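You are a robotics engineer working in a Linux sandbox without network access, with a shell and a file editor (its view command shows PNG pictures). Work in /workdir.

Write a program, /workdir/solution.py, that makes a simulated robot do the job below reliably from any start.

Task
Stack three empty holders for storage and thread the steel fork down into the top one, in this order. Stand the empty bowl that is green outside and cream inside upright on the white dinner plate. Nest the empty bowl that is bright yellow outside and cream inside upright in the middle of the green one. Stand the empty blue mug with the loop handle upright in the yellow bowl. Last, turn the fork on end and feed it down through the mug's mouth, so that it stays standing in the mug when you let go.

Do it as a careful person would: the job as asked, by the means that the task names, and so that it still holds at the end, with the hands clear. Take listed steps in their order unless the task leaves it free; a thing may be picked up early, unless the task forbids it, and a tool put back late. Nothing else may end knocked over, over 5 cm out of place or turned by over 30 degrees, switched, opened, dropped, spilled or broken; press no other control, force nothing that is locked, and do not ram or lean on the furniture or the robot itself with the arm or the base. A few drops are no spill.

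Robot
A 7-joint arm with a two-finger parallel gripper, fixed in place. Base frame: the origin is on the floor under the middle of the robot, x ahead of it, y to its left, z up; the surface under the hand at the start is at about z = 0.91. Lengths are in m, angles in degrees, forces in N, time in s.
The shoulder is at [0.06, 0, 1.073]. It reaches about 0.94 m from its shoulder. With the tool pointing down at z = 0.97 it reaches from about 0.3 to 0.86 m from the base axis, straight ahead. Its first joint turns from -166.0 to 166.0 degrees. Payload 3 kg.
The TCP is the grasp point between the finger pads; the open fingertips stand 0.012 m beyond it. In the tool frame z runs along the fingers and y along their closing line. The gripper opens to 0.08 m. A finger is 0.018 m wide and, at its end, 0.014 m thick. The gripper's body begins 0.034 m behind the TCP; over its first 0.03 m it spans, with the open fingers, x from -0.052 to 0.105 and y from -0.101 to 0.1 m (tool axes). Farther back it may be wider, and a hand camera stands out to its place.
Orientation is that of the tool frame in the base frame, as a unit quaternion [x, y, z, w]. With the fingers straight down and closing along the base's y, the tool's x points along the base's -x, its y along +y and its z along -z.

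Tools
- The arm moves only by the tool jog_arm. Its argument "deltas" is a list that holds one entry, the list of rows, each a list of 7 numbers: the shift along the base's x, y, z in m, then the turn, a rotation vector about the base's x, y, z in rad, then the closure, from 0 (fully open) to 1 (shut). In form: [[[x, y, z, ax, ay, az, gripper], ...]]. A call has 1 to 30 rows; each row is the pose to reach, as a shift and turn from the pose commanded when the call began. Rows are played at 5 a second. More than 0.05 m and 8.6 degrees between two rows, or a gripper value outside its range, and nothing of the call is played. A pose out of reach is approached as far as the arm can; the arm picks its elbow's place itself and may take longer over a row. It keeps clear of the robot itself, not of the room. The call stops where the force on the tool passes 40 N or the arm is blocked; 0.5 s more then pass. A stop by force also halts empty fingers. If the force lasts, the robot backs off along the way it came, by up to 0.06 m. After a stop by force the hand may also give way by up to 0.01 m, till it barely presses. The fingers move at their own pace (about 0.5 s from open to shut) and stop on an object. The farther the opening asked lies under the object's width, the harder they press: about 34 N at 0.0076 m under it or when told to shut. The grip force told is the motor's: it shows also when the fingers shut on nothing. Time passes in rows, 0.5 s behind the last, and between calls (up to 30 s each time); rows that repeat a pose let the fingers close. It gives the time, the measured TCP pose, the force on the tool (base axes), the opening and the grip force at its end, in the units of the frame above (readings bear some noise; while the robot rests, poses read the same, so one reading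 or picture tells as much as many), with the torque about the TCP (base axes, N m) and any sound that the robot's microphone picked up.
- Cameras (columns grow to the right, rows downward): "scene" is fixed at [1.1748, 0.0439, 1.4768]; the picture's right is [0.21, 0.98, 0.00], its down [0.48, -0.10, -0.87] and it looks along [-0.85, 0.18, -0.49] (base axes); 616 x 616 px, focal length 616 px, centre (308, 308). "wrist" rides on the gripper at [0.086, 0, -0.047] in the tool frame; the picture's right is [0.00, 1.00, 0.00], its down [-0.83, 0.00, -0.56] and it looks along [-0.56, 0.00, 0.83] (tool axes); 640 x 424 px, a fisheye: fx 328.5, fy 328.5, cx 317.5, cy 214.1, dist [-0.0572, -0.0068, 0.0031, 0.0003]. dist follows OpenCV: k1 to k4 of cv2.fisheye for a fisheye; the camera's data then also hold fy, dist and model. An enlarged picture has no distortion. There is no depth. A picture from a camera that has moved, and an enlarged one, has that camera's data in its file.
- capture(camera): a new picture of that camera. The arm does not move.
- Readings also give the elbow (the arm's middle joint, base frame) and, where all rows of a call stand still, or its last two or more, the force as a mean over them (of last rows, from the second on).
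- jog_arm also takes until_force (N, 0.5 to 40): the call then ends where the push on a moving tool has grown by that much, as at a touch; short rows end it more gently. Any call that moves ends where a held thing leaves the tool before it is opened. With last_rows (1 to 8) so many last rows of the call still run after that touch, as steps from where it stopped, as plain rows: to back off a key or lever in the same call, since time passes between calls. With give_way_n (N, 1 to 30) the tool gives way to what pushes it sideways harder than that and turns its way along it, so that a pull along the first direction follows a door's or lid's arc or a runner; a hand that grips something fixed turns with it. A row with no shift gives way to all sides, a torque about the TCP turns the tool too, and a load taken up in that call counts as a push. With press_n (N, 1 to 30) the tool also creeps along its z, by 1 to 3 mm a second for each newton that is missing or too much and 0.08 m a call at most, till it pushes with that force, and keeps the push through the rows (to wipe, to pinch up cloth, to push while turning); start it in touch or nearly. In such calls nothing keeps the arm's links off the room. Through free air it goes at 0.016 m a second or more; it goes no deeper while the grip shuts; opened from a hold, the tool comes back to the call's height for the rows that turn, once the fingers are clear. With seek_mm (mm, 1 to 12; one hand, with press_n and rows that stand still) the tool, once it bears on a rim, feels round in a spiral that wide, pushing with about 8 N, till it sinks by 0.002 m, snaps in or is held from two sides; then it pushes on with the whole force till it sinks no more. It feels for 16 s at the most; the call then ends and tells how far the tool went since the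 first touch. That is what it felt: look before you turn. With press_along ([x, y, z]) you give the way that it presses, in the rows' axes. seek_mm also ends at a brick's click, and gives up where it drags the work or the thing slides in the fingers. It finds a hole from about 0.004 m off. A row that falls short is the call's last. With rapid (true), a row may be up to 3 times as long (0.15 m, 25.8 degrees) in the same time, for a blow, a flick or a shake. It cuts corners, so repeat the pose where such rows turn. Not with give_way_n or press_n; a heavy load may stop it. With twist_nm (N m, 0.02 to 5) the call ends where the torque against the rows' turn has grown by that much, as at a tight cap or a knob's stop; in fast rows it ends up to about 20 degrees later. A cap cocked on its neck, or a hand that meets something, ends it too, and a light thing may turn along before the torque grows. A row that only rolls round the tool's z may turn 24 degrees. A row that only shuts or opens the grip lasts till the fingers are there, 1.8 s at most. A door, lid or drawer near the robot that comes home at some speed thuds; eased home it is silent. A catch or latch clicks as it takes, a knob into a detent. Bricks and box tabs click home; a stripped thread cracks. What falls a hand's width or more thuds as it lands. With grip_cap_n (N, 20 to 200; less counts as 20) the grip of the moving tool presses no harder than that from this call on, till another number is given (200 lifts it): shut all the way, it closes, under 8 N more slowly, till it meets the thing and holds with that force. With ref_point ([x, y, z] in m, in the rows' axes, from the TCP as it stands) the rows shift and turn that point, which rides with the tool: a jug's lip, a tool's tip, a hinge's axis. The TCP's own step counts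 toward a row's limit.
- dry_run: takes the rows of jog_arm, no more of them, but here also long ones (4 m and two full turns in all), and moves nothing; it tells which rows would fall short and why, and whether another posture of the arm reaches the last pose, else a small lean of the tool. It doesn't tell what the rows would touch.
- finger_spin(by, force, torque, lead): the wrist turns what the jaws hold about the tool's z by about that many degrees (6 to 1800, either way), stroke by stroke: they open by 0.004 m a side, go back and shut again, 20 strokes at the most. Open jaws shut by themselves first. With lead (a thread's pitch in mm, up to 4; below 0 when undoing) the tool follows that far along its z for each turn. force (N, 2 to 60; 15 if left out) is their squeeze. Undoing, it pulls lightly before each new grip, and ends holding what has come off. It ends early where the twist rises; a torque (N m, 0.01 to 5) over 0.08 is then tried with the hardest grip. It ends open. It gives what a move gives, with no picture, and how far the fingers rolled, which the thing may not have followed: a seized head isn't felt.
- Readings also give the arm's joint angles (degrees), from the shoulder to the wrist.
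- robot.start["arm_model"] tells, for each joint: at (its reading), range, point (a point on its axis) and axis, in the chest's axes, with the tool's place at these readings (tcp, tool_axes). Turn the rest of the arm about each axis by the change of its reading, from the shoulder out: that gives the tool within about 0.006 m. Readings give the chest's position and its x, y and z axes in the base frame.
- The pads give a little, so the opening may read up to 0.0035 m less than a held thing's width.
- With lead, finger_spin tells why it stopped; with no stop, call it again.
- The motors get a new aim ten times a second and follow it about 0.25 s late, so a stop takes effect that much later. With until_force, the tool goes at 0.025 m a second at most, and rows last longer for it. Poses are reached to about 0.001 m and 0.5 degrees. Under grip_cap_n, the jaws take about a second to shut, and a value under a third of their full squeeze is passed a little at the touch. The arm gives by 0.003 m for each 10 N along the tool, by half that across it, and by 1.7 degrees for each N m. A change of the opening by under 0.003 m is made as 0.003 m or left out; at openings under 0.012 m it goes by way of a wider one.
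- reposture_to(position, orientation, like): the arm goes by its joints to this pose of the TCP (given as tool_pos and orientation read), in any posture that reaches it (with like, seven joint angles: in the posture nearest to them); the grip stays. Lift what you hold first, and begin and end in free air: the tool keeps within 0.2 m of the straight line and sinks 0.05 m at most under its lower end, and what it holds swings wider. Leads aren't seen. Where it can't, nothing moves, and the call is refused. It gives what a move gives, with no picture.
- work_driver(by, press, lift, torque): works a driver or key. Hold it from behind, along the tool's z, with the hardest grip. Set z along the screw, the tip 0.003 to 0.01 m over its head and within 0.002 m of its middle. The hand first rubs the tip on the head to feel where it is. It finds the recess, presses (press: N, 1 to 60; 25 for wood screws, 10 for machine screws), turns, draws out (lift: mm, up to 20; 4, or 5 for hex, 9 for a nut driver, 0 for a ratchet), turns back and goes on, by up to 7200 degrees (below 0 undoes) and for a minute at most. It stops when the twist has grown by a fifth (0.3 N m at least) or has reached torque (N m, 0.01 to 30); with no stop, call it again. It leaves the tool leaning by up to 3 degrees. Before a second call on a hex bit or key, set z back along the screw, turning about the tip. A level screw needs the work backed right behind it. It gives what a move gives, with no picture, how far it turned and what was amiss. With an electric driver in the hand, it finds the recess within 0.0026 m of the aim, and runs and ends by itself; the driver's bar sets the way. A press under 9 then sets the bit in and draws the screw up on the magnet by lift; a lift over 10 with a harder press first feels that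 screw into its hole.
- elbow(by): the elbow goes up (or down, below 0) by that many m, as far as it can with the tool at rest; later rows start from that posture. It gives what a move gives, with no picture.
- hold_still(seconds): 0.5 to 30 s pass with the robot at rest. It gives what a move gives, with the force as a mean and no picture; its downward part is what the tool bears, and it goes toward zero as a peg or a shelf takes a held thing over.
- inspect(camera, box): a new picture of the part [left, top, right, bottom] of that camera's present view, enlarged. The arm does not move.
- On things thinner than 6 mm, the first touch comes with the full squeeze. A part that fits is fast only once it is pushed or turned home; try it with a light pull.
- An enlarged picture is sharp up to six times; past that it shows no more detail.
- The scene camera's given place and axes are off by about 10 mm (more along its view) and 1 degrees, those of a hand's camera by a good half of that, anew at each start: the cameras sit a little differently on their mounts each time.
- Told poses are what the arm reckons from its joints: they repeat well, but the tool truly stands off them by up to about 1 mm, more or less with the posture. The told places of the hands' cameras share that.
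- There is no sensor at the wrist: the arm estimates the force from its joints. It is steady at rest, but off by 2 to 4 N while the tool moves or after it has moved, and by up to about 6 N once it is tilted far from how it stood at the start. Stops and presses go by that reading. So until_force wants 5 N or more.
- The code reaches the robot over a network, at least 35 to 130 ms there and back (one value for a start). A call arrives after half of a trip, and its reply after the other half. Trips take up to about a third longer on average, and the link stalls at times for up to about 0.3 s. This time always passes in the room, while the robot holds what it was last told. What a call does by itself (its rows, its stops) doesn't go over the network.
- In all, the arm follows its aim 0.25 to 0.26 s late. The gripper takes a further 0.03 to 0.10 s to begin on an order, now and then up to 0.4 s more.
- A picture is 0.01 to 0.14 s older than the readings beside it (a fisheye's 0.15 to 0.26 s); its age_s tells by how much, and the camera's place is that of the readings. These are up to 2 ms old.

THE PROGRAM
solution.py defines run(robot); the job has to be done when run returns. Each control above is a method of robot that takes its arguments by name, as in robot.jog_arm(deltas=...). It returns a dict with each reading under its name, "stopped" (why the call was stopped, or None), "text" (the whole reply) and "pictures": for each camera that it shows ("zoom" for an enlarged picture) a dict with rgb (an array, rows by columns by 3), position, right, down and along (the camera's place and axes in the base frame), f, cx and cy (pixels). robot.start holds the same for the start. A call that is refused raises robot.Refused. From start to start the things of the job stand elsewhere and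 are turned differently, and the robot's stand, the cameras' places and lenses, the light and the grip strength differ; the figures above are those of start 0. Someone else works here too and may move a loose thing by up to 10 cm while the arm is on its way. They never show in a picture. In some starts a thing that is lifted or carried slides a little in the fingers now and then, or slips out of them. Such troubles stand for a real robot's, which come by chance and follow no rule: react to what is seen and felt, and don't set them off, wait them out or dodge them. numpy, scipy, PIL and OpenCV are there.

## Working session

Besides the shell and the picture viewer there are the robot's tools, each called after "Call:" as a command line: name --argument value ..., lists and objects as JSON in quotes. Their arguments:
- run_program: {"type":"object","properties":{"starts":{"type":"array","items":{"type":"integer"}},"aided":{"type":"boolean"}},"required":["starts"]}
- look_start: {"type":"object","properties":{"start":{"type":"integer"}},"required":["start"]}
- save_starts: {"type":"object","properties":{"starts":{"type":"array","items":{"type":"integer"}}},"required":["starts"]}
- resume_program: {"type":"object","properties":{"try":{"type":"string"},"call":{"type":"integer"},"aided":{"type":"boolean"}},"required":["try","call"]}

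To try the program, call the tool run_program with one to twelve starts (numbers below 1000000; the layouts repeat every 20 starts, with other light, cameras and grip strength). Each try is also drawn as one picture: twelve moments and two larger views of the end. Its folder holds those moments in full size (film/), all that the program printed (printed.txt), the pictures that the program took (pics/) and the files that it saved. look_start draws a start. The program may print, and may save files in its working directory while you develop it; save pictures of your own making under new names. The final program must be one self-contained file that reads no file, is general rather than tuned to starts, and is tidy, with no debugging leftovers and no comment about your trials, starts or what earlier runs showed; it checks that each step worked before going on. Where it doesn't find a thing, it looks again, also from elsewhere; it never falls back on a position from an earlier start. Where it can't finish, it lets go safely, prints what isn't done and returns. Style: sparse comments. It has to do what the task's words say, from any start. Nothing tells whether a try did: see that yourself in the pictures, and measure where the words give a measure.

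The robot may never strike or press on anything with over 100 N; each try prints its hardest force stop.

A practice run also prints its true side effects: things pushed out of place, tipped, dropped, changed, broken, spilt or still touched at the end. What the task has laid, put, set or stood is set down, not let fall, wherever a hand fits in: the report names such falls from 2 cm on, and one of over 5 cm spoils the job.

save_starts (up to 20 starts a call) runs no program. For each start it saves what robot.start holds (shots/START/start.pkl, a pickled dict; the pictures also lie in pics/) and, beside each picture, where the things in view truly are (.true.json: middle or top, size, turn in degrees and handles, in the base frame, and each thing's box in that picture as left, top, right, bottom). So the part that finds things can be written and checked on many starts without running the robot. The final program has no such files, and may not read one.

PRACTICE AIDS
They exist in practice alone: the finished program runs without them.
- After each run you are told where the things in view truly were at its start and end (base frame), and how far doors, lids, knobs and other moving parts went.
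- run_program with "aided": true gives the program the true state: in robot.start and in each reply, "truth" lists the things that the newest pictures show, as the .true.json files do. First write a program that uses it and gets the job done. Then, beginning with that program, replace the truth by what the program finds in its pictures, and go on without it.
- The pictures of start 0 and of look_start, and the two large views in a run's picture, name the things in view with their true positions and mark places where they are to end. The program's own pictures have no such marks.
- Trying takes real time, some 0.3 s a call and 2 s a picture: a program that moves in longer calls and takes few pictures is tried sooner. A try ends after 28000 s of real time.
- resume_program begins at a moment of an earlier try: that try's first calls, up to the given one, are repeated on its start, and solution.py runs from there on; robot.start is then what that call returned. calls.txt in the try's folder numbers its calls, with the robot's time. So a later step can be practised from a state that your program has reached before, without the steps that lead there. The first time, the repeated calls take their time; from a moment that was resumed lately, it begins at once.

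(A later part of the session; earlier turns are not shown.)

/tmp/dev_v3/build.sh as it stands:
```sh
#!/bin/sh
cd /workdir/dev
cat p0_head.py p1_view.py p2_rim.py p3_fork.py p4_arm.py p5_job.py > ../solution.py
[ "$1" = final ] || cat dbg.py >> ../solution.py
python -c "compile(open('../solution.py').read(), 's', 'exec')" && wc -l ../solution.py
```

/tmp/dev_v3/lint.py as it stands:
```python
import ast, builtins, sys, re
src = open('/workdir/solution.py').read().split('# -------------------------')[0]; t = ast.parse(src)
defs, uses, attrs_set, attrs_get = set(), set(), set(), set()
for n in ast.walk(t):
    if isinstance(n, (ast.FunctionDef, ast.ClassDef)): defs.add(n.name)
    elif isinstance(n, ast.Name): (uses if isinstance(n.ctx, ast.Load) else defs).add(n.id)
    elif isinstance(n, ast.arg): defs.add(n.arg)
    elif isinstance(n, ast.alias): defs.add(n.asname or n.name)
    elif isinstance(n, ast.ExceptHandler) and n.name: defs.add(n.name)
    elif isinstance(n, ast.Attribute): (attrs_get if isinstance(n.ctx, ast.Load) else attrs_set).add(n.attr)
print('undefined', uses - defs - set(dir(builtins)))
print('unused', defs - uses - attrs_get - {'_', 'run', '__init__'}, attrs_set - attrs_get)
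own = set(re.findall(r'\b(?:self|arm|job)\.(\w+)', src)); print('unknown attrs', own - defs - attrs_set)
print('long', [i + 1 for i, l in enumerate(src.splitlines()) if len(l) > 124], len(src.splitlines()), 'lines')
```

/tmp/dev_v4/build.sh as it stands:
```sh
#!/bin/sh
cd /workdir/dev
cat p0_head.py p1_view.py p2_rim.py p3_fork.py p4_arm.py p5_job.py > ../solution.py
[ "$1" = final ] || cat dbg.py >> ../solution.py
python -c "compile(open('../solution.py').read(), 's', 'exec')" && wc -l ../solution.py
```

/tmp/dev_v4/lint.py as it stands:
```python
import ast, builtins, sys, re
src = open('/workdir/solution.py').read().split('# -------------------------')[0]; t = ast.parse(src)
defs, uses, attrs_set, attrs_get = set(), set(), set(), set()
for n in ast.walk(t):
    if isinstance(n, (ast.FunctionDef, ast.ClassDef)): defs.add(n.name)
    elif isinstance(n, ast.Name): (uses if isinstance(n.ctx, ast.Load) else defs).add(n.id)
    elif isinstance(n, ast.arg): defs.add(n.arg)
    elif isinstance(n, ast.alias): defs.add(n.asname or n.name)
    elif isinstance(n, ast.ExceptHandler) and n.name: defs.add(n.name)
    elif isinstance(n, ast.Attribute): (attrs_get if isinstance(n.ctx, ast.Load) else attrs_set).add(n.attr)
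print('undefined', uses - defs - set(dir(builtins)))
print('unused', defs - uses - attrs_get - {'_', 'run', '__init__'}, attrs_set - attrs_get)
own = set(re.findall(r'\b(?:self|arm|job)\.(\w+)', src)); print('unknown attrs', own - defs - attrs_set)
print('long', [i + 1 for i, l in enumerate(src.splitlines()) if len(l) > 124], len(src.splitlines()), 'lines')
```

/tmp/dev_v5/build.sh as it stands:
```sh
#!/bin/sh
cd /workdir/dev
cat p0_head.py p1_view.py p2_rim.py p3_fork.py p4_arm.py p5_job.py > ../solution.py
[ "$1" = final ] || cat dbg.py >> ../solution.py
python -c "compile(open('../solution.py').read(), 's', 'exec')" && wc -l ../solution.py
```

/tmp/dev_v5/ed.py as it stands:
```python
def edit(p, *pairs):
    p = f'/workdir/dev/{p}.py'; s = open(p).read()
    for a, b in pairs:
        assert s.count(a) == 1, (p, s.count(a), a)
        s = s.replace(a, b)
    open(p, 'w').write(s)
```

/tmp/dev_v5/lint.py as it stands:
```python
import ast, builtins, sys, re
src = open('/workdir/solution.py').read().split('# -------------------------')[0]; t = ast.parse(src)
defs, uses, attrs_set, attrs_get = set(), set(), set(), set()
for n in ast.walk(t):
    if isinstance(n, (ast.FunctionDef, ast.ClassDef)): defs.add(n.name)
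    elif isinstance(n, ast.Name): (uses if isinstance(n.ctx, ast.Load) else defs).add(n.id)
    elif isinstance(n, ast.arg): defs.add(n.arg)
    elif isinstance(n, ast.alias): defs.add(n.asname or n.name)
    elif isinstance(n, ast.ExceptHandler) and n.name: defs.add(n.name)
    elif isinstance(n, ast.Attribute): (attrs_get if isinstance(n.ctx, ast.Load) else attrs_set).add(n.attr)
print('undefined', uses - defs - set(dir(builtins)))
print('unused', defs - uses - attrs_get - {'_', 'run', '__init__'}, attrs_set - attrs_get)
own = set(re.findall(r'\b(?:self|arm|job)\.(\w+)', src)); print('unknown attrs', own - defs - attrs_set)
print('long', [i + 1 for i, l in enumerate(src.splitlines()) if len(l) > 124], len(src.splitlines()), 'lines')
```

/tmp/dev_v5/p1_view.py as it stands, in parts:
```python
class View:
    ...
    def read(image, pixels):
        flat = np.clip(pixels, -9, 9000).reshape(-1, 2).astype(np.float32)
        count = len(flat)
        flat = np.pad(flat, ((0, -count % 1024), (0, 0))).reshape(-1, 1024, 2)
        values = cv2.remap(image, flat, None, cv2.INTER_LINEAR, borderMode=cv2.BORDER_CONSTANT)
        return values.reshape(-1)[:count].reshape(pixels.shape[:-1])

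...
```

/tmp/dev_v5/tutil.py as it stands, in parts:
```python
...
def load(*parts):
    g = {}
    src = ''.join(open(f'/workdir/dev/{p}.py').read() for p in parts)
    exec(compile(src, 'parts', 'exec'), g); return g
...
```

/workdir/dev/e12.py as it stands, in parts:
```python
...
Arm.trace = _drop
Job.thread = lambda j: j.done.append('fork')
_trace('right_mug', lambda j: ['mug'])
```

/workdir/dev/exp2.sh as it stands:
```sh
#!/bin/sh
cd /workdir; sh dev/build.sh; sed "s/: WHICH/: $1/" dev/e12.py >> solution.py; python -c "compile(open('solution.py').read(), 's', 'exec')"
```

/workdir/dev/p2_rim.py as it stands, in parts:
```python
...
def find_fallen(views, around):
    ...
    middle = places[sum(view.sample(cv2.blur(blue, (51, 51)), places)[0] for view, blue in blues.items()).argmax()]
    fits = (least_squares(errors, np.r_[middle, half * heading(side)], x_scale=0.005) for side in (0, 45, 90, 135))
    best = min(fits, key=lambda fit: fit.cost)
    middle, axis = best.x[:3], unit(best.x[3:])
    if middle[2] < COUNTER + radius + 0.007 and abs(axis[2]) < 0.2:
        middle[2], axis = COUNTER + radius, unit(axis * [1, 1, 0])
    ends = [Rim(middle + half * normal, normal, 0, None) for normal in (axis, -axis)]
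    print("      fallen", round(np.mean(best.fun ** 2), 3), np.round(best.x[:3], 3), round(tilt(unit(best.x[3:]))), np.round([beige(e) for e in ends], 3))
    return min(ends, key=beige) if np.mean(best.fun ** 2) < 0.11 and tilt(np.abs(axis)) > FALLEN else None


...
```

Call:
run_program --starts '[112,113,114,115,116,117,118,119]' --aided true

```text
start 112: the program ran to its end; ended at 267 s after 120 calls; force stops 0; side effects: none; picture: runs/043_start112/film.png
truly, at the start (base frame, m): cereal bowl middle [0.407, 0.494, 0.944], turned -52.0 degrees; dinner plate middle [0.528, 0.252, 0.922], turned -45.0 degrees; cereal bowl middle [0.694, -0.022, 0.944], turned -87.0 degrees; mug middle [0.26, 0.357, 0.957], turned 19.0 degrees; fork middle [0.158, 0.472, 0.921], turned 60.0 degrees
truly, at the end (base frame, m): cereal bowl middle [0.531, 0.254, 0.95], turned -97.0 degrees; dinner plate middle [0.528, 0.252, 0.922], turned -45.0 degrees; cereal bowl middle [0.532, 0.252, 0.975], turned -80.0 degrees; mug middle [0.539, 0.262, 1.002], turned 53.0 degrees; fork middle [0.158, 0.472, 0.921], turned 60.0 degrees; ramekin middle [0.817, 0.216, 0.939], turned -45.0 degrees
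Trying again: the yellow bowl is no longer where it was; Lies 0.048 t 71 d 0.007 z 0.997; Trying again: x
cpu 34

start 113: the program ran to its end; ended at 243 s after 114 calls; force stops 0; side effects: mug tipped; mug was dropped, not set down; picture: runs/043_start113/film.png
truly, at the start (base frame, m): cereal bowl middle [0.375, 0.587, 0.944], turned -45.0 degrees; dinner plate middle [0.559, 0.352, 0.922], turned 125.0 degrees; cereal bowl middle [0.728, 0.059, 0.944], turned -67.0 degrees; mug middle [0.269, 0.48, 0.957], turned 43.0 degrees; fork middle [0.128, 0.692, 0.921], turned -5.0 degrees; cheese bowl middle [0.346, 0.785, 0.946], turned -45.0 degrees
truly, at the end (base frame, m): cereal bowl middle [0.56, 0.353, 0.95], turned -85.0 degrees; dinner plate middle [0.559, 0.352, 0.922], turned 125.0 degrees; cereal bowl middle [0.563, 0.354, 0.975], turned -64.0 degrees; mug middle [0.304, 0.537, 0.941], turned 52.0 degrees; fork middle [0.128, 0.692, 0.921], turned -5.0 degrees
Lies 0.100 t 89 d 0.316 z 0.941; Trying again: x; Not done: mug, fork (the mug can't be found standing upright
cpu 39

start 114: the program ran to its end; ended at 413 s after 195 calls; force stops 0; side effects: mug tipped; mug was dropped, not set down; picture: runs/043_start114/film.png
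truly, at the start (base frame, m): cereal bowl middle [0.375, 0.587, 0.944], turned -45.0 degrees; dinner plate middle [0.515, 0.4, 0.922], turned -48.0 degrees; cereal bowl middle [0.617, 0.135, 0.944], turned 85.0 degrees; mug middle [0.257, 0.467, 0.957], turned -10.0 degrees; fork middle [0.134, 0.694, 0.921], turned -99.0 degrees
truly, at the end (base frame, m): cereal bowl middle [0.511, 0.402, 0.95], turned -55.0 degrees; dinner plate middle [0.515, 0.4, 0.922], turned -48.0 degrees; cereal bowl middle [0.514, 0.403, 0.975], turned 89.0 degrees; mug middle [0.514, 0.407, 0.997], turned -16.0 degrees; fork middle [0.134, 0.694, 0.921], turned -99.0 degrees; mixing bowl middle [0.658, 0.701, 0.966], turned -45.0 degrees; ramekin middle [0.817, 0.286, 0.939], turned -45.0 degrees
truly, parts that move: top worktop unit drawer slides from 0 (shut) to 475 (open) mm: 0 at the start, 0 to 0 on the way, 0 at the end
Trying again: the mug is no longer where it was; Lies 0.044 t 53 d 0.009 z 0.997; Trying again: x; Trying again: the mug is no longer where it was; Trying again: the mug is no longer where it was; Trying again: the mug is no longer where it was; Trying again: the mug is no longer where it was; Trying again: the mug is no longer where it was; Trying again: the mug is no longer where it was; Trying again: the mug is no longer where it was; Trying again: the mug is no longer where it was; Not done: mug, fork (the mug could not be set in place)
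cpu 54

start 115: the program ran to its end; ended at 249 s after 117 calls; force stops 0; side effects: none; picture: runs/043_start115/film.png
truly, at the start (base frame, m): cereal bowl middle [0.424, 0.632, 0.944], turned -64.0 degrees; dinner plate middle [0.528, 0.394, 0.922], turned -45.0 degrees; cereal bowl middle [0.669, 0.104, 0.944], turned 133.0 degrees; mug middle [0.262, 0.512, 0.957], turned -35.0 degrees; fork middle [0.21, 0.783, 0.921], turned 141.0 degrees
truly, at the end (base frame, m): cereal bowl middle [0.529, 0.393, 0.95], turned -68.0 degrees; dinner plate middle [0.528, 0.394, 0.922], turned -45.0 degrees; cereal bowl middle [0.526, 0.392, 0.975], turned 128.0 degrees; mug middle [0.526, 0.404, 1.001], turned 95.0 degrees; fork middle [0.21, 0.783, 0.921], turned 141.0 degrees; ramekin middle [0.817, 0.357, 0.939], turned -45.0 degrees
Lies 0.098 t 89 d 0.237 z 0.941; Trying again: x
cpu 33

start 116: the program ran to its end; ended at 259 s after 118 calls; force stops 0; side effects: mug tipped; mug was dropped, not set down; picture: runs/043_start116/film.png
truly, at the start (base frame, m): cereal bowl middle [0.4, 0.585, 0.944], turned 148.0 degrees; dinner plate middle [0.528, 0.323, 0.922], turned -45.0 degrees; cereal bowl middle [0.637, 0.073, 0.944], turned 51.0 degrees; mug middle [0.243, 0.488, 0.957], turned 142.0 degrees; fork middle [0.19, 0.577, 0.921], turned 52.0 degrees
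truly, at the end (base frame, m): cereal bowl middle [0.533, 0.325, 0.95], turned 120.0 degrees; dinner plate middle [0.528, 0.323, 0.922], turned -45.0 degrees; cereal bowl middle [0.533, 0.325, 0.975], turned 45.0 degrees; mug middle [0.263, 0.444, 0.958], turned -7.0 degrees; fork middle [0.19, 0.577, 0.921], turned 52.0 degrees
Lies 0.094 t 180 d 0.291 z 0.958; Trying again: x; Not done: mug, fork (the mug can't be found standing upright
cpu 37

start 117: the program ran to its end; ended at 187 s after 92 calls; force stops 0; side effects: none; picture: runs/043_start117/film.png
truly, at the start (base frame, m): cereal bowl middle [0.39, 0.615, 0.944], turned 132.0 degrees; dinner plate middle [0.563, 0.359, 0.922], turned -45.0 degrees; cereal bowl middle [0.73, 0.195, 0.944], turned -129.0 degrees; mug middle [0.244, 0.5, 0.957], turned -180.0 degrees; fork middle [0.176, 0.595, 0.921], turned 54.0 degrees
truly, at the end (base frame, m): cereal bowl middle [0.564, 0.36, 0.95], turned 89.0 degrees; dinner plate middle [0.563, 0.359, 0.922], turned -45.0 degrees; cereal bowl middle [0.563, 0.358, 0.975], turned -124.0 degrees; mug middle [0.55, 0.358, 1.001], turned 178.0 degrees; fork middle [0.176, 0.595, 0.921], turned 54.0 degrees; ramekin middle [0.852, 0.322, 0.939], turned -45.0 degrees
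Lies 0.120 t 7 d 0.133 z 0.983; Trying again: x
cpu 29

start 118: the program ran to its end; ended at 175 s after 83 calls; force stops 0; side effects: mug tipped; mug was dropped, not set down; picture: runs/043_start118/film.png
truly, at the start (base frame, m): cereal bowl middle [0.441, 0.561, 0.944], turned -138.0 degrees; dinner plate middle [0.528, 0.323, 0.922], turned -45.0 degrees; cereal bowl middle [0.674, 0.114, 0.944], turned -41.0 degrees; mug middle [0.222, 0.449, 0.957], turned -30.0 degrees; fork middle [0.258, 0.545, 0.921], turned -37.0 degrees
truly, at the end (base frame, m): cereal bowl middle [0.53, 0.327, 0.95], turned -156.0 degrees; dinner plate middle [0.528, 0.324, 0.922], turned -45.0 degrees; cereal bowl middle [0.531, 0.328, 0.975], turned -33.0 degrees; mug middle [0.438, 0.553, 0.941], turned 25.0 degrees; fork middle [0.224, 0.557, 0.921], turned -35.0 degrees; mixing bowl middle [0.658, 0.701, 0.966], turned -45.0 degrees; cheese bowl middle [0.346, 0.785, 0.946], turned -45.0 degrees
Lies 0.137 t 89 d 0.246 z 0.941; Trying again: x; Not done: mug, fork (the hand can't get at the fallen mug)
cpu 28

start 119: the program ran to its end; ended at 276 s after 127 calls; force stops 0; side effects: none; picture: runs/043_start119/film.png
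truly, at the start (base frame, m): cereal bowl middle [0.351, 0.612, 0.944], turned -158.0 degrees; dinner plate middle [0.475, 0.3, 0.922], turned -42.0 degrees; cereal bowl middle [0.655, 0.093, 0.944], turned -134.0 degrees; mug middle [0.194, 0.713, 0.957], turned 135.0 degrees; fork middle [0.088, 0.704, 0.921], turned -40.0 degrees
truly, at the end (base frame, m): cereal bowl middle [0.473, 0.302, 0.95], turned 175.0 degrees; dinner plate middle [0.475, 0.3, 0.922], turned -41.0 degrees; cereal bowl middle [0.473, 0.299, 0.975], turned -139.0 degrees; mug middle [0.463, 0.292, 1.001], turned -142.0 degrees; fork middle [0.088, 0.704, 0.921], turned -40.0 degrees; ramekin middle [0.781, 0.322, 0.939], turned -45.0 degrees
Trying again: the yellow bowl is no longer where it was; Lies 0.048 t 73 d 0.014 z 1.01; Trying again: x
cpu 39
```

```bash
cd /workdir && for s in 112 113 114 115 118 119; do echo == $s; sed -n '/^Lies/,$p' runs/043_start$s/trace.txt | grep -v "put_back\|Trying" | cut -c1-150 | head -7; done; python - <<'E'
import pickle,cv2,numpy as np
rows=[]
for r,k in (('043_start113',0),('043_start114',3),('043_start118',3)):
    L=pickle.load(open(f'/workdir/runs/{r}/log.pkl','rb'))
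    S=[x for x in L if x['truth']['mug']['tilt']>45 and 'circle_round' in x['by']][k:k+3]
    rows.append(np.hstack([cv2.resize(np.ascontiguousarray(x['pic']['rgb']),(400,265),interpolation=cv2.INTER_AREA) for x in S]))
cv2.imwrite('/tmp/a.png',np.vstack(rows)[...,::-1])
E
```

```text
== 112
Lies 0.048 t 71 d 0.007 z 0.997
      fallen 0.043 [0.523 0.243 1.002] 109 [ 0.    -0.051]
 82  180.3 check False w 0.0561 yaw -50  mug sup 0.00 tilt 71/71 e [ 37. -28. -27.] h -22 |
      fallen 0.077 [0.523 0.242 1.002] 70 [-0.049  0.015]
      righting [-10.74107876   1.        ] 0.48 0.24 -62 [  0.56   0.25   1.03 -14.77  25.89 -31.58]
100  231.7 right_mug  w 0.0204 yaw -51  mug sup 0.00 tilt 0/71 e [-277.  108.  -37.] h -65 |
      ~ mug moved [-0.283  0.112 -0.04 ] tilt 0
== 113
Lies 0.100 t 89 d 0.316 z 0.941
      fallen 0.119 [0.298 0.525 0.949] 93 [-0.    -0.062]
112  240.1 check raised Lost("the mug can't be found standing upright")
Not done: mug, fork (the mug can't be found standing upright)
== 114
Lies 0.044 t 53 d 0.009 z 0.997
      fallen 0.059 [0.506 0.408 1.01 ] 53 [-0.039  0.   ]
 83  172.0 check False w 0.0562 yaw -71  mug sup 0.00 tilt 53/53 e [ 42. -23.  -6.] h 9 |
      fallen 0.146 [0.506 0.407 1.011] 128 [ 0.    -0.057]
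 89  186.3 right_mug raised Trouble('the mug is no longer where it was')
      fallen 0.098 [0.506 0.408 1.011] 128 [ 0.    -0.058]
 97  204.5 check False w 0.0562 yaw -65  mug sup 0.00 tilt 52/53 e [ 42. -23.  -5.] h 9 |
== 115
Lies 0.098 t 89 d 0.237 z 0.941
      fallen 0.04 [0.422 0.602 0.949] 85 [-0.013 -0.001]
 78  167.1 check False w 0.0558 yaw -71  mug sup 0.00 tilt 90/89 e [-42.  31. -39.] h -94 |
      fallen 0.062 [0.422 0.599 0.949] 93 [ 0.02  -0.024]
      righting [158.96840057   1.        ] 0.05 0.0 90 [  0.37   0.59   0.96 161.5   50.9  -15.98]
 97  215.6 right_mug  w 0.0201 yaw 93  mug sup 0.00 tilt 0/89 e [-178.  -76.   20.] h 25 |
      ~ mug moved [-0.191 -0.075  0.016] tilt 0
== 118
Lies 0.137 t 89 d 0.246 z 0.941
      fallen 0.038 [0.424 0.553 0.949] 84 [0.    0.047]
 75  156.8 check False w 0.0557 yaw -81  mug sup 0.00 tilt 90/89 e [-18.  50. -39.] h -60 |
      fallen 0.065 [0.424 0.549 0.949] 87 [-0.037  0.051]
      cost 3.10 extra 2.98
      righting [103.96662513   1.        ] 3.1 2.98 58 [  0.38   0.57   0.94 101.44  50.9   15.98]
 81  171.3 right_mug raised Lost("the hand can't get at the fallen mug")
== 119
Lies 0.048 t 73 d 0.014 z 1.01
      fallen 0.056 [0.472 0.298 0.993] 106 [ 0.    -0.053]
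 88  189.8 check False w 0.0562 yaw 180  mug sup 0.00 tilt 74/73 e [ -5. -44. -51.] h -26 |
      fallen 0.098 [0.471 0.297 0.997] 107 [ 0.    -0.052]
      cost 2.48 extra 2.41
      righting [-55.56475567   1.        ] 2.48 2.41 -114 [  0.5    0.27   1.03 -59.13  27.76 -32.61]
105  238.3 right_mug  w 0.0203 yaw -48  mug sup 0.00 tilt 1/73 e [-272.  406.  -50.] h 51 |
```

View /tmp/a.png

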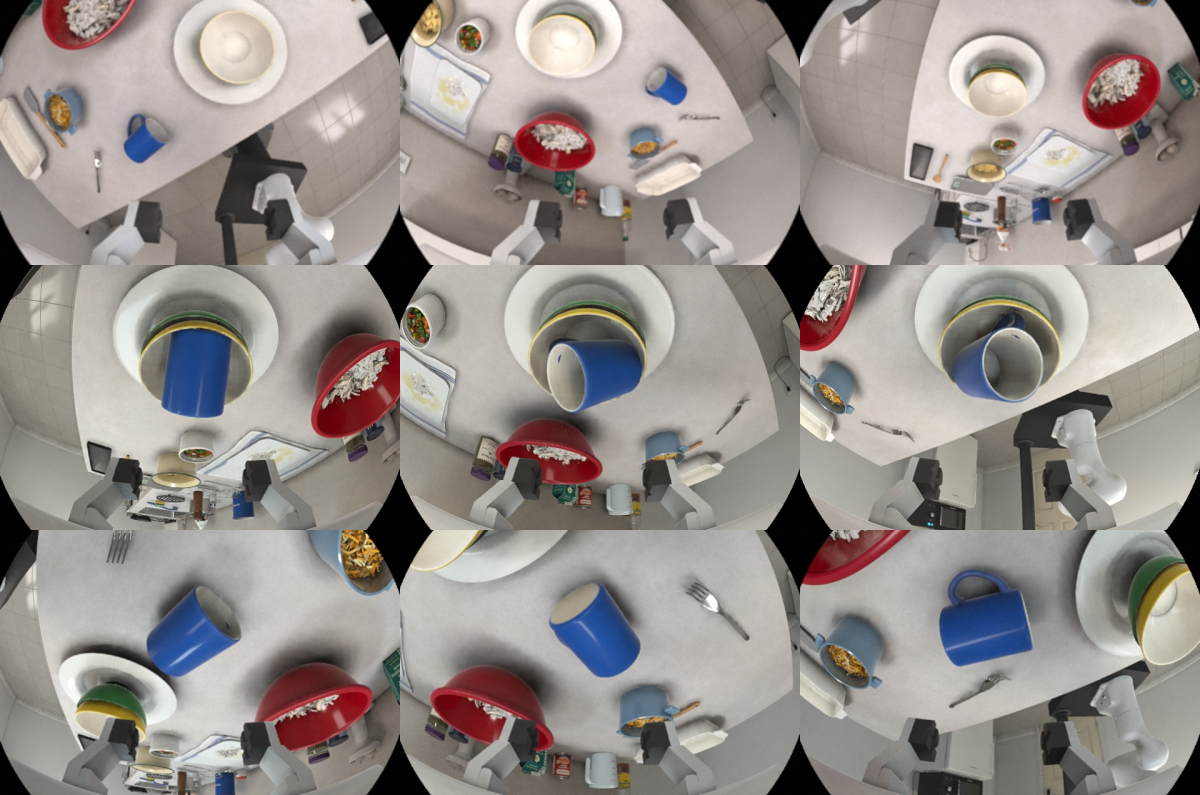

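```bash
cd /workdir/dev && python - <<'E'
from ed import edit
import re
edit('p2_rim',('np.mean(best.fun ** 2) < 0.11','np.mean(best.fun ** 2) < 0.18'))
for p in ('p2_rim','p5_job'):
    s=open(p+'.py').read()
    s=re.sub(r'.*print\("      (fallen|righting).*\n','',s)
    open(p+'.py','w').write(s)
s=open('e12.py').read().replace("Job.thread = lambda j: j.done.append('fork')\n","")
open('e12.py','w').write(s)
E
sh build.sh final && python lint.py; sh exp2.sh "(0.04, 0.25)"
```

```text
1391 ../solution.py
undefined set()
unused set() set()
unknown attrs {'__dict__', 'inward'}
long [] 1391 lines
1499 ../solution.py
```

Call:
run_program --starts '[113,114,120,121,122,123,124,125]' --aided true

```text
start 113: the program ran to its end; ended at 352 s after 164 calls; force stops 0; side effects: none; picture: runs/044_start113/film.png
truly, at the start (base frame, m): cereal bowl middle [0.375, 0.587, 0.944], turned -45.0 degrees; dinner plate middle [0.559, 0.352, 0.922], turned 125.0 degrees; cereal bowl middle [0.728, 0.059, 0.944], turned -67.0 degrees; mug middle [0.269, 0.48, 0.957], turned 43.0 degrees; fork middle [0.128, 0.692, 0.921], turned -5.0 degrees; cheese bowl middle [0.346, 0.785, 0.946], turned -45.0 degrees
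truly, at the end (base frame, m): cereal bowl middle [0.563, 0.35, 0.95], turned -98.0 degrees; dinner plate middle [0.559, 0.352, 0.922], turned 125.0 degrees; cereal bowl middle [0.562, 0.349, 0.975], turned -57.0 degrees; mug middle [0.562, 0.361, 1.002], turned 90.0 degrees; fork middle [0.552, 0.369, 1.043], turned -79.0 degrees
truly, parts that move: left pan cupboard door turns from 0 (shut) to 108 (open) degrees: 0 at the start, 0 to 0 on the way, 0 at the end; top worktop unit drawer slides from 0 (shut) to 475 (open) mm: 0 at the start, 0 to 0 on the way, 0 at the end; second worktop unit drawer slides from 0 (shut) to 475 (open) mm: 0 at the start, 0 to 0 on the way, 0 at the end
Trying again: the green bowl is no longer where it was; Trying again: the load slipped out of the fingers; Lies 0.094 t 89 d 0.322 z 0.941; Trying again: x
cpu 39

start 114: the program ran to its end; ended at 332 s after 155 calls; force stops 0; side effects: none; picture: runs/044_start114/film.png
truly, at the start (base frame, m): cereal bowl middle [0.375, 0.587, 0.944], turned -45.0 degrees; dinner plate middle [0.515, 0.4, 0.922], turned -48.0 degrees; cereal bowl middle [0.617, 0.135, 0.944], turned 85.0 degrees; mug middle [0.257, 0.467, 0.957], turned -10.0 degrees; fork middle [0.134, 0.694, 0.921], turned -99.0 degrees
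truly, at the end (base frame, m): cereal bowl middle [0.513, 0.401, 0.95], turned -47.0 degrees; dinner plate middle [0.515, 0.4, 0.922], turned -48.0 degrees; cereal bowl middle [0.511, 0.4, 0.975], turned 92.0 degrees; mug middle [0.511, 0.412, 1.001], turned 93.0 degrees; fork middle [0.524, 0.419, 1.041], turned -118.0 degrees
truly, parts that move: left pan cupboard door turns from 0 (shut) to 108 (open) degrees: 0 at the start, 0 to 0 on the way, 0 at the end; top worktop unit drawer slides from 0 (shut) to 475 (open) mm: 0 at the start, 0 to 0 on the way, 0 at the end; second worktop unit drawer slides from 0 (shut) to 475 (open) mm: 0 at the start, 0 to 0 on the way, 0 at the end
Trying again: the load slipped out of the fingers
cpu 40

start 120: the program ran to its end; ended at 330 s after 148 calls; force stops 0; side effects: mug tipped; mug was dropped, not set down; picture: runs/044_start120/film.png
truly, at the start (base frame, m): cereal bowl middle [0.386, 0.482, 0.944], turned 161.0 degrees; dinner plate middle [0.528, 0.252, 0.922], turned -45.0 degrees; cereal bowl middle [0.686, 0.12, 0.944], turned -45.0 degrees; mug middle [0.203, 0.384, 0.957], turned 134.0 degrees; fork middle [0.191, 0.536, 0.921], turned -137.0 degrees
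truly, at the end (base frame, m): cereal bowl middle [0.528, 0.252, 0.95], turned 131.0 degrees; dinner plate middle [0.529, 0.252, 0.922], turned -45.0 degrees; cereal bowl middle [0.525, 0.252, 0.975], turned -40.0 degrees; mug middle [0.325, 0.332, 0.941], turned 120.0 degrees; fork middle [0.191, 0.536, 0.921], turned -137.0 degrees; cheese bowl middle [0.346, 0.714, 0.946], turned -45.0 degrees; mixing bowl middle [0.658, 0.63, 0.966], turned -45.0 degrees
Trying again: the green bowl is no longer where it was; Lies 0.161 t 89 d 0.223 z 0.941; Trying again: x; Trying again: the arm fell short; Trying again: the arm fell short; Trying again: stopped in row 3: the force on the tool change; Not done: mug, fork (the hand can't get at the fallen mug)
cpu 45

start 121: the program ran to its end; ended at 320 s after 150 calls; force stops 0; side effects: none; picture: runs/044_start121/film.png
truly, at the start (base frame, m): cereal bowl middle [0.44, 0.572, 0.944], turned 137.0 degrees; dinner plate middle [0.563, 0.359, 0.922], turned -45.0 degrees; cereal bowl middle [0.708, 0.125, 0.944], turned 137.0 degrees; mug middle [0.254, 0.524, 0.957], turned -10.0 degrees; fork middle [0.166, 0.721, 0.921], turned 26.0 degrees
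truly, at the end (base frame, m): cereal bowl middle [0.563, 0.356, 0.95], turned 129.0 degrees; dinner plate middle [0.564, 0.358, 0.922], turned -45.0 degrees; cereal bowl middle [0.56, 0.354, 0.975], turned 131.0 degrees; mug middle [0.56, 0.341, 1.001], turned -89.0 degrees; fork middle [0.535, 0.351, 1.041], turned 20.0 degrees
Trying again: the yellow bowl is no longer where it was; Lies 0.174 t 89 d 0.184 z 0.941; Trying again: x
cpu 37

start 122: the program ran to its end; ended at 366 s after 176 calls; force stops 0; side effects: none; picture: runs/044_start122/film.png
truly, at the start (base frame, m): cereal bowl middle [0.361, 0.632, 0.944], turned -133.0 degrees; dinner plate middle [0.457, 0.303, 0.922], turned -43.0 degrees; cereal bowl middle [0.627, 0.097, 0.944], turned 4.0 degrees; mug middle [0.18, 0.545, 0.957], turned 133.0 degrees; fork middle [0.173, 0.774, 0.921], turned -32.0 degrees
truly, at the end (base frame, m): cereal bowl middle [0.458, 0.302, 0.95], turned -143.0 degrees; dinner plate middle [0.457, 0.304, 0.922], turned -43.0 degrees; cereal bowl middle [0.456, 0.304, 0.975], turned 49.0 degrees; mug middle [0.445, 0.311, 1.001], turned 150.0 degrees; fork middle [0.443, 0.323, 1.042], turned -45.0 degrees
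truly, parts that move: top worktop unit drawer slides from 0 (shut) to 475 (open) mm: 0 at the start, 0 to 0 on the way, 0 at the end; second worktop unit drawer slides from 0 (shut) to 475 (open) mm: 0 at the start, 0 to 0 on the way, 0 at the end
Trying again: the yellow bowl is no longer where it was; Lies 0.064 t 16 d 0.085 z 1.003; Trying again: x; Trying again: the yellow bowl is no longer where it was
cpu 48

start 123: the program ran to its end; ended at 316 s after 142 calls; force stops 0; side effects: none; picture: runs/044_start123/film.png
truly, at the start (base frame, m): cereal bowl middle [0.661, 0.168, 0.944], turned 21.0 degrees; dinner plate middle [0.552, -0.095, 0.922], turned -90.0 degrees; cereal bowl middle [0.502, -0.359, 0.944], turned -23.0 degrees; mug middle [0.452, 0.135, 0.957], turned 45.0 degrees; fork middle [0.437, 0.369, 0.921], turned -114.0 degrees
truly, at the end (base frame, m): cereal bowl middle [0.553, -0.095, 0.95], turned 12.0 degrees; dinner plate middle [0.552, -0.095, 0.922], turned -90.0 degrees; cereal bowl middle [0.551, -0.093, 0.975], turned 4.0 degrees; mug middle [0.545, -0.083, 1.002], turned 119.0 degrees; fork middle [0.552, -0.071, 1.041], turned -85.0 degrees
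Lies 0.155 t 89 d 0.253 z 0.941; Trying again: x
cpu 40

start 124: the program ran to its end; ended at 316 s after 146 calls; force stops 0; side effects: none; picture: runs/044_start124/film.png
truly, at the start (base frame, m): cereal bowl middle [0.39, 0.546, 0.944], turned -132.0 degrees; dinner plate middle [0.493, 0.288, 0.922], turned -45.0 degrees; cereal bowl middle [0.622, 0.079, 0.944], turned 137.0 degrees; mug middle [0.205, 0.427, 0.957], turned 91.0 degrees; fork middle [0.059, 0.607, 0.921], turned -107.0 degrees
truly, at the end (base frame, m): cereal bowl middle [0.496, 0.288, 0.95], turned -157.0 degrees; dinner plate middle [0.493, 0.288, 0.922], turned -45.0 degrees; cereal bowl middle [0.493, 0.289, 0.975], turned 127.0 degrees; mug middle [0.481, 0.288, 1.001], turned -173.0 degrees; fork middle [0.473, 0.298, 1.041], turned -14.0 degrees
truly, parts that move: top worktop unit drawer slides from 0 (shut) to 475 (open) mm: 0 at the start, 0 to 0 on the way, 0 at the end; second worktop unit drawer slides from 0 (shut) to 475 (open) mm: 0 at the start, 0 to 0 on the way, 0 at the end
Lies 0.221 t 89 d 0.228 z 0.941; Trying again: x
cpu 41

start 125: the program ran to its end; ended at 203 s after 95 calls; force stops 0; side effects: mug tipped; mug was dropped, not set down; picture: runs/044_start125/film.png
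truly, at the start (base frame, m): cereal bowl middle [0.363, 0.602, 0.944], turned 147.0 degrees; dinner plate middle [0.474, 0.342, 0.922], turned -146.0 degrees; cereal bowl middle [0.653, 0.166, 0.944], turned -137.0 degrees; mug middle [0.232, 0.513, 0.957], turned -60.0 degrees; fork middle [0.141, 0.675, 0.921], turned -173.0 degrees
truly, at the end (base frame, m): cereal bowl middle [0.475, 0.341, 0.95], turned 131.0 degrees; dinner plate middle [0.474, 0.341, 0.922], turned -146.0 degrees; cereal bowl middle [0.474, 0.34, 0.975], turned -130.0 degrees; mug middle [0.392, 0.604, 0.941], turned 26.0 degrees; fork middle [0.141, 0.675, 0.921], turned -173.0 degrees; mixing bowl middle [0.623, 0.737, 0.966], turned -45.0 degrees; cheese bowl middle [0.311, 0.82, 0.946], turned -45.0 degrees
Trying again: the green bowl is no longer where it was; Lies 0.161 t 89 d 0.276 z 0.941; Trying again: x; Not done: mug, fork (the hand can't get at the fallen mug)
cpu 33
```

```bash
cd /workdir && for s in 120 125; do echo == $s; sed -n '/^Lies/,$p' runs/044_start$s/trace.txt | grep -v "put_back\|Trying" | cut -c1-260 | head -18; done; echo; sed -n '/pick .*mug/,$p' runs/044_start114/trace.txt | cut -c1-170 | head -14; grep -n "held thing left" -B1 runs/044_start114/trace.txt | cut -c1-150
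```

```text
== 120
Lies 0.161 t 89 d 0.223 z 0.941
 85  176.5 check False w 0.0559 yaw -97  mug sup 0.00 tilt 90/89 e [ 36.  29. -39.] h 10 |
      cost 1.63 extra 0.10
 94  200.6 right_mug raised Blocked('the arm fell short')
104  224.4 check False w 0.03 yaw -97  mug sup 0.00 tilt 90/89 e [ 36.  28. -39.] h 10 |
      cost 2.61 extra 0.00
112  246.4 right_mug raised Blocked('the arm fell short')
121  265.9 check False w 0.03 yaw -34  mug sup 0.00 tilt 90/89 e [-44. -25. -39.] h 10 |
      cost 2.13 extra 1.14
      ! call 131 stop stopped in row 3: the force on the tool changed by as much as was asked; the commanded pos at [0.2751, 0.3278, 0.9438] F [-0.7, 0.6, 0.5] w 0.03
131  293.7 right_mug raised Blocked("stopped in row 3: the force on the tool changed by as much as was asked; the commanded pose now lies on the row's line, as far along as the tool got")
      ~ mug moved [0.005 0.    0.   ] tilt 89
140  313.3 check False w 0.03 yaw -35  mug sup 0.00 tilt 90/89 e [-44. -23. -39.] h 14 |
      cost 3.56 extra 0.10
146  326.9 right_mug raised Lost("the hand can't get at the fallen mug")
Not done: mug, fork (the hand can't get at the fallen mug)
== 125
Lies 0.161 t 89 d 0.276 z 0.941
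 84  180.8 check False w 0.0562 yaw -81  mug sup 0.00 tilt 90/89 e [-19.  47. -39.] h -87 |
      cost 5.53 extra 5.39
 93  198.7 right_mug raised Lost("the hand can't get at the fallen mug")
Not done: mug, fork (the hand can't get at the fallen mug)

 61  133.8 pick  w 0.0059 yaw 118  mug sup 1.00 tilt 0/1 e [ 0. -1. -0.] h -1 |
      ! call 62 stop stopped in row 7: the held thing left the tool; the commanded pose is now the measured one at [0.2453, 0.5047, 1.0448] F [-1.4, -0.7, 1.3] w 0.0
Trying again: the load slipped out of the fingers
 65  140.2 put_back  w 0.02 yaw 119 
      ~ mug moved [ 0.015 -0.008 -0.017] tilt 89
 72  155.2 check False w 0.02 yaw -82  mug sup 0.00 tilt 90/89 e [ 21. -46. -39.] h -32 |
 92  213.6 put_back  w 0.0203 yaw -28 
 92  213.6 right_mug  w 0.0203 yaw -28  mug sup 0.00 tilt 0/89 e [-15.  17.  21.] h 71 |
      ~ mug moved [-0.03   0.03   0.016] tilt 0
 94  216.4 check False w 0.0203 yaw -30  mug sup 1.00 tilt 0/0 e [-0.  1.  1.] h -1 |
101  227.4 pick  w 0.0055 yaw -26  mug sup 1.00 tilt 0/1 e [ 0.  1. -0.] h 1 |
103  232.8 check_hold  w 0.005 yaw 4  mug sup 0.00 tilt 1/3 e [1. 3. 4.] h 3 |
103  232.8 aim  w 0.005 yaw 4  mug sup 0.00 tilt 1/3 e [1. 3. 4.] h 3 | yellow sup 1.00 tilt 0/0 e [ 0. -0.  0.] |
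106  239.5 check_hold  w 0.005 yaw 4  mug sup 0.00 tilt 1/2 e [1. 2. 3.] h 3 |
15- 61  133.8 pick  w 0.0059 yaw 118  mug sup 1.00 tilt 0/1 e [ 0. -1. -0.] h -1 |
16:      ! call 62 stop stopped in row 7: the held thing left the tool; the commanded pose is now the measured one at [0.2453, 0.5047, 1.0448] F [-1.4
```

View /workdir/runs/044_start120/film.png

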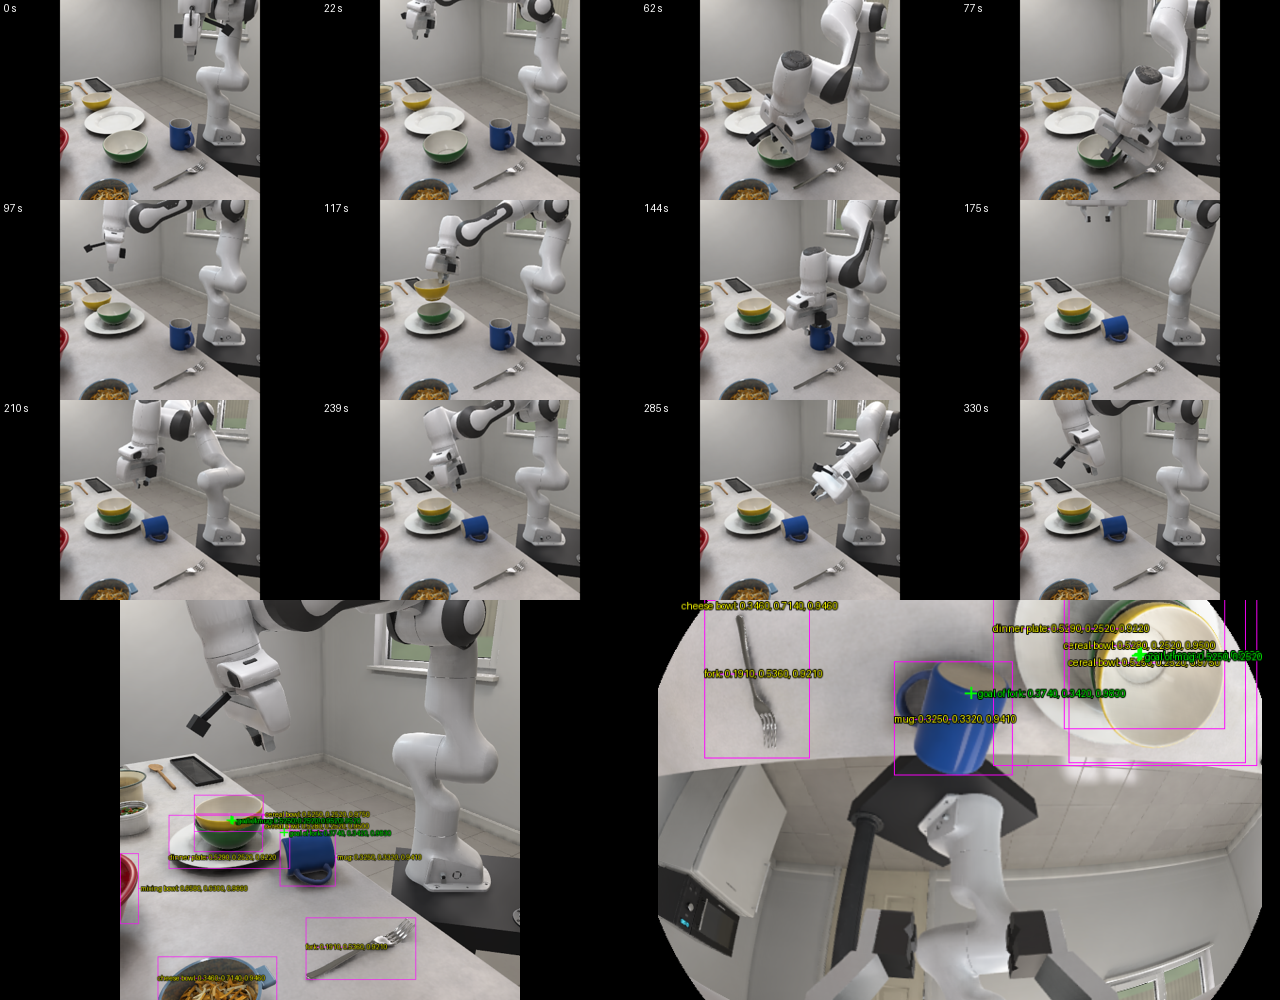

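```bash
cd /workdir && rm -rf /tmp/dev_v6 && cp -r dev /tmp/dev_v6 && sh dev/build.sh final && python dev/lint.py && cp solution.py /tmp/final_v6.py && grep -n "print\|truth\|open(" solution.py; sed -n '/^def find_fallen/,/^def search/p' solution.py; grep -n "#" solution.py | cut -c1-150
```

```text
1391 ../solution.py
undefined set()
unused set() set()
unknown attrs {'inward', '__dict__'}
long [] 1391 lines
1377:                print(f"Trying again: {trouble}")
1391:        print(f"Not done: {', '.join(TITLES[name] for name in ORDER[len(job.done):])} ({reason})")
def find_fallen(views, around):
    """The rim of the mug if its blue wall shows it lying on its side near this place, or None."""
    radius, half = MUG.profile[0][0], height("mug") / 2
    across, along = combinations(np.linspace(-0.054, 0.054, 28), np.linspace(-0.0625, 0.0625, 26)).T[..., None]
    wall = ((np.abs(across) < radius) & (np.abs(along) < half)).ravel()
    bulge = np.sqrt(np.maximum(radius ** 2 - across ** 2, 0))
    blues = {view: cv2.GaussianBlur(view.tint["mug"], (0, 0), 2) for view in views}

    def errors(x):
        axis, parts = unit(x[3:]), []
        for view, blue in blues.items():
            side = unit(np.cross(axis, view.position - x[:3]))
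            value, seen = view.sample(blue, x[:3] + along * axis + across * side + bulge * np.cross(side, axis))
            parts.append(np.where(seen, value, 0.4) - wall)
        return np.concatenate(parts)

    def beige(end):
        """The foot is beige, the inside grey."""
        view = max(views, key=lambda view: unit(view.position - end.centre) @ end.normal)
        shown = ramp(unit(view.position - end.centre) @ end.normal, 0.1, 0.3)
        return shown * (np.median(view.sample(view.vivid, circle(end.centre, end.normal, 0.015, RIM_ANGLES))[0]) - 0.08)

    places = np.vstack([grid(around, 0.25, 0.01, COUNTER + z).reshape(-1, 3) for z in (0.04, 0.07, 0.1)])
    middle = places[sum(view.sample(cv2.blur(blue, (51, 51)), places)[0] for view, blue in blues.items()).argmax()]
    fits = (least_squares(errors, np.r_[middle, half * heading(side)], x_scale=0.005) for side in (0, 45, 90, 135))
    best = min(fits, key=lambda fit: fit.cost)
    middle, axis = best.x[:3], unit(best.x[3:])
    if middle[2] < COUNTER + radius + 0.007 and abs(axis[2]) < 0.2:
        middle[2], axis = COUNTER + radius, unit(axis * [1, 1, 0])
    ends = [Rim(middle + half * normal, normal, 0, None) for normal in (axis, -axis)]
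    return min(ends, key=beige) if np.mean(best.fun ** 2) < 0.18 and tilt(np.abs(axis)) > FALLEN else None


def search(view, name):
20:# profile: (radius, depth under the rim) down the outside; seam: radius at which the colour begins;
21:# tilt: the most that counts as upright; wall, lean and bite: where, how slanted and how deep the rim is pinched
27:FALLEN = 50  # the tilt from which the mug counts as lying on its side
32:# rise: from the plate's foot to the stacked rim; slack: how far off the middle of `within` it may stand
542:# The fork as it lies: distance from its middle towards the tines, half width, height
666:SAFE = 1.09  # a hand at this height passes over the dishes
746:        self.limits[0] = -135, 135  # the robot's column stands behind
747:        self.limits[3, 0] = 30  # the elbow is straight well before its stop
858:PINCH = np.array([-0.008, 0.0, 0.0105])  # the corner of the pads, about which a held fork can swing
860:# Grips on the fork: camera towards the tines (1) or the handle (-1), pitch, roll, place along it
865:# How a vessel was taken: its rim in the tool frame, what fit_slide made of that, and its handle's side
907:    # Looking
1032:    # Checking
1065:    # Moving
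1112:        slack = 0.003 + (SHAPES[self.held].bite if self.held in SHAPES else 0.02)  # how far it can slide and be held
1157:    # Bowls and mug
1227:            centre -= 0.005 * heading(yaw + self.taken.handle)  # leaves room for the handle
1267:    # Fork
1308:        view.sight *= cv2.dilate(view.tint["mug"], disc(3)) < 0.5  # the mug's wall may hide the tines
```

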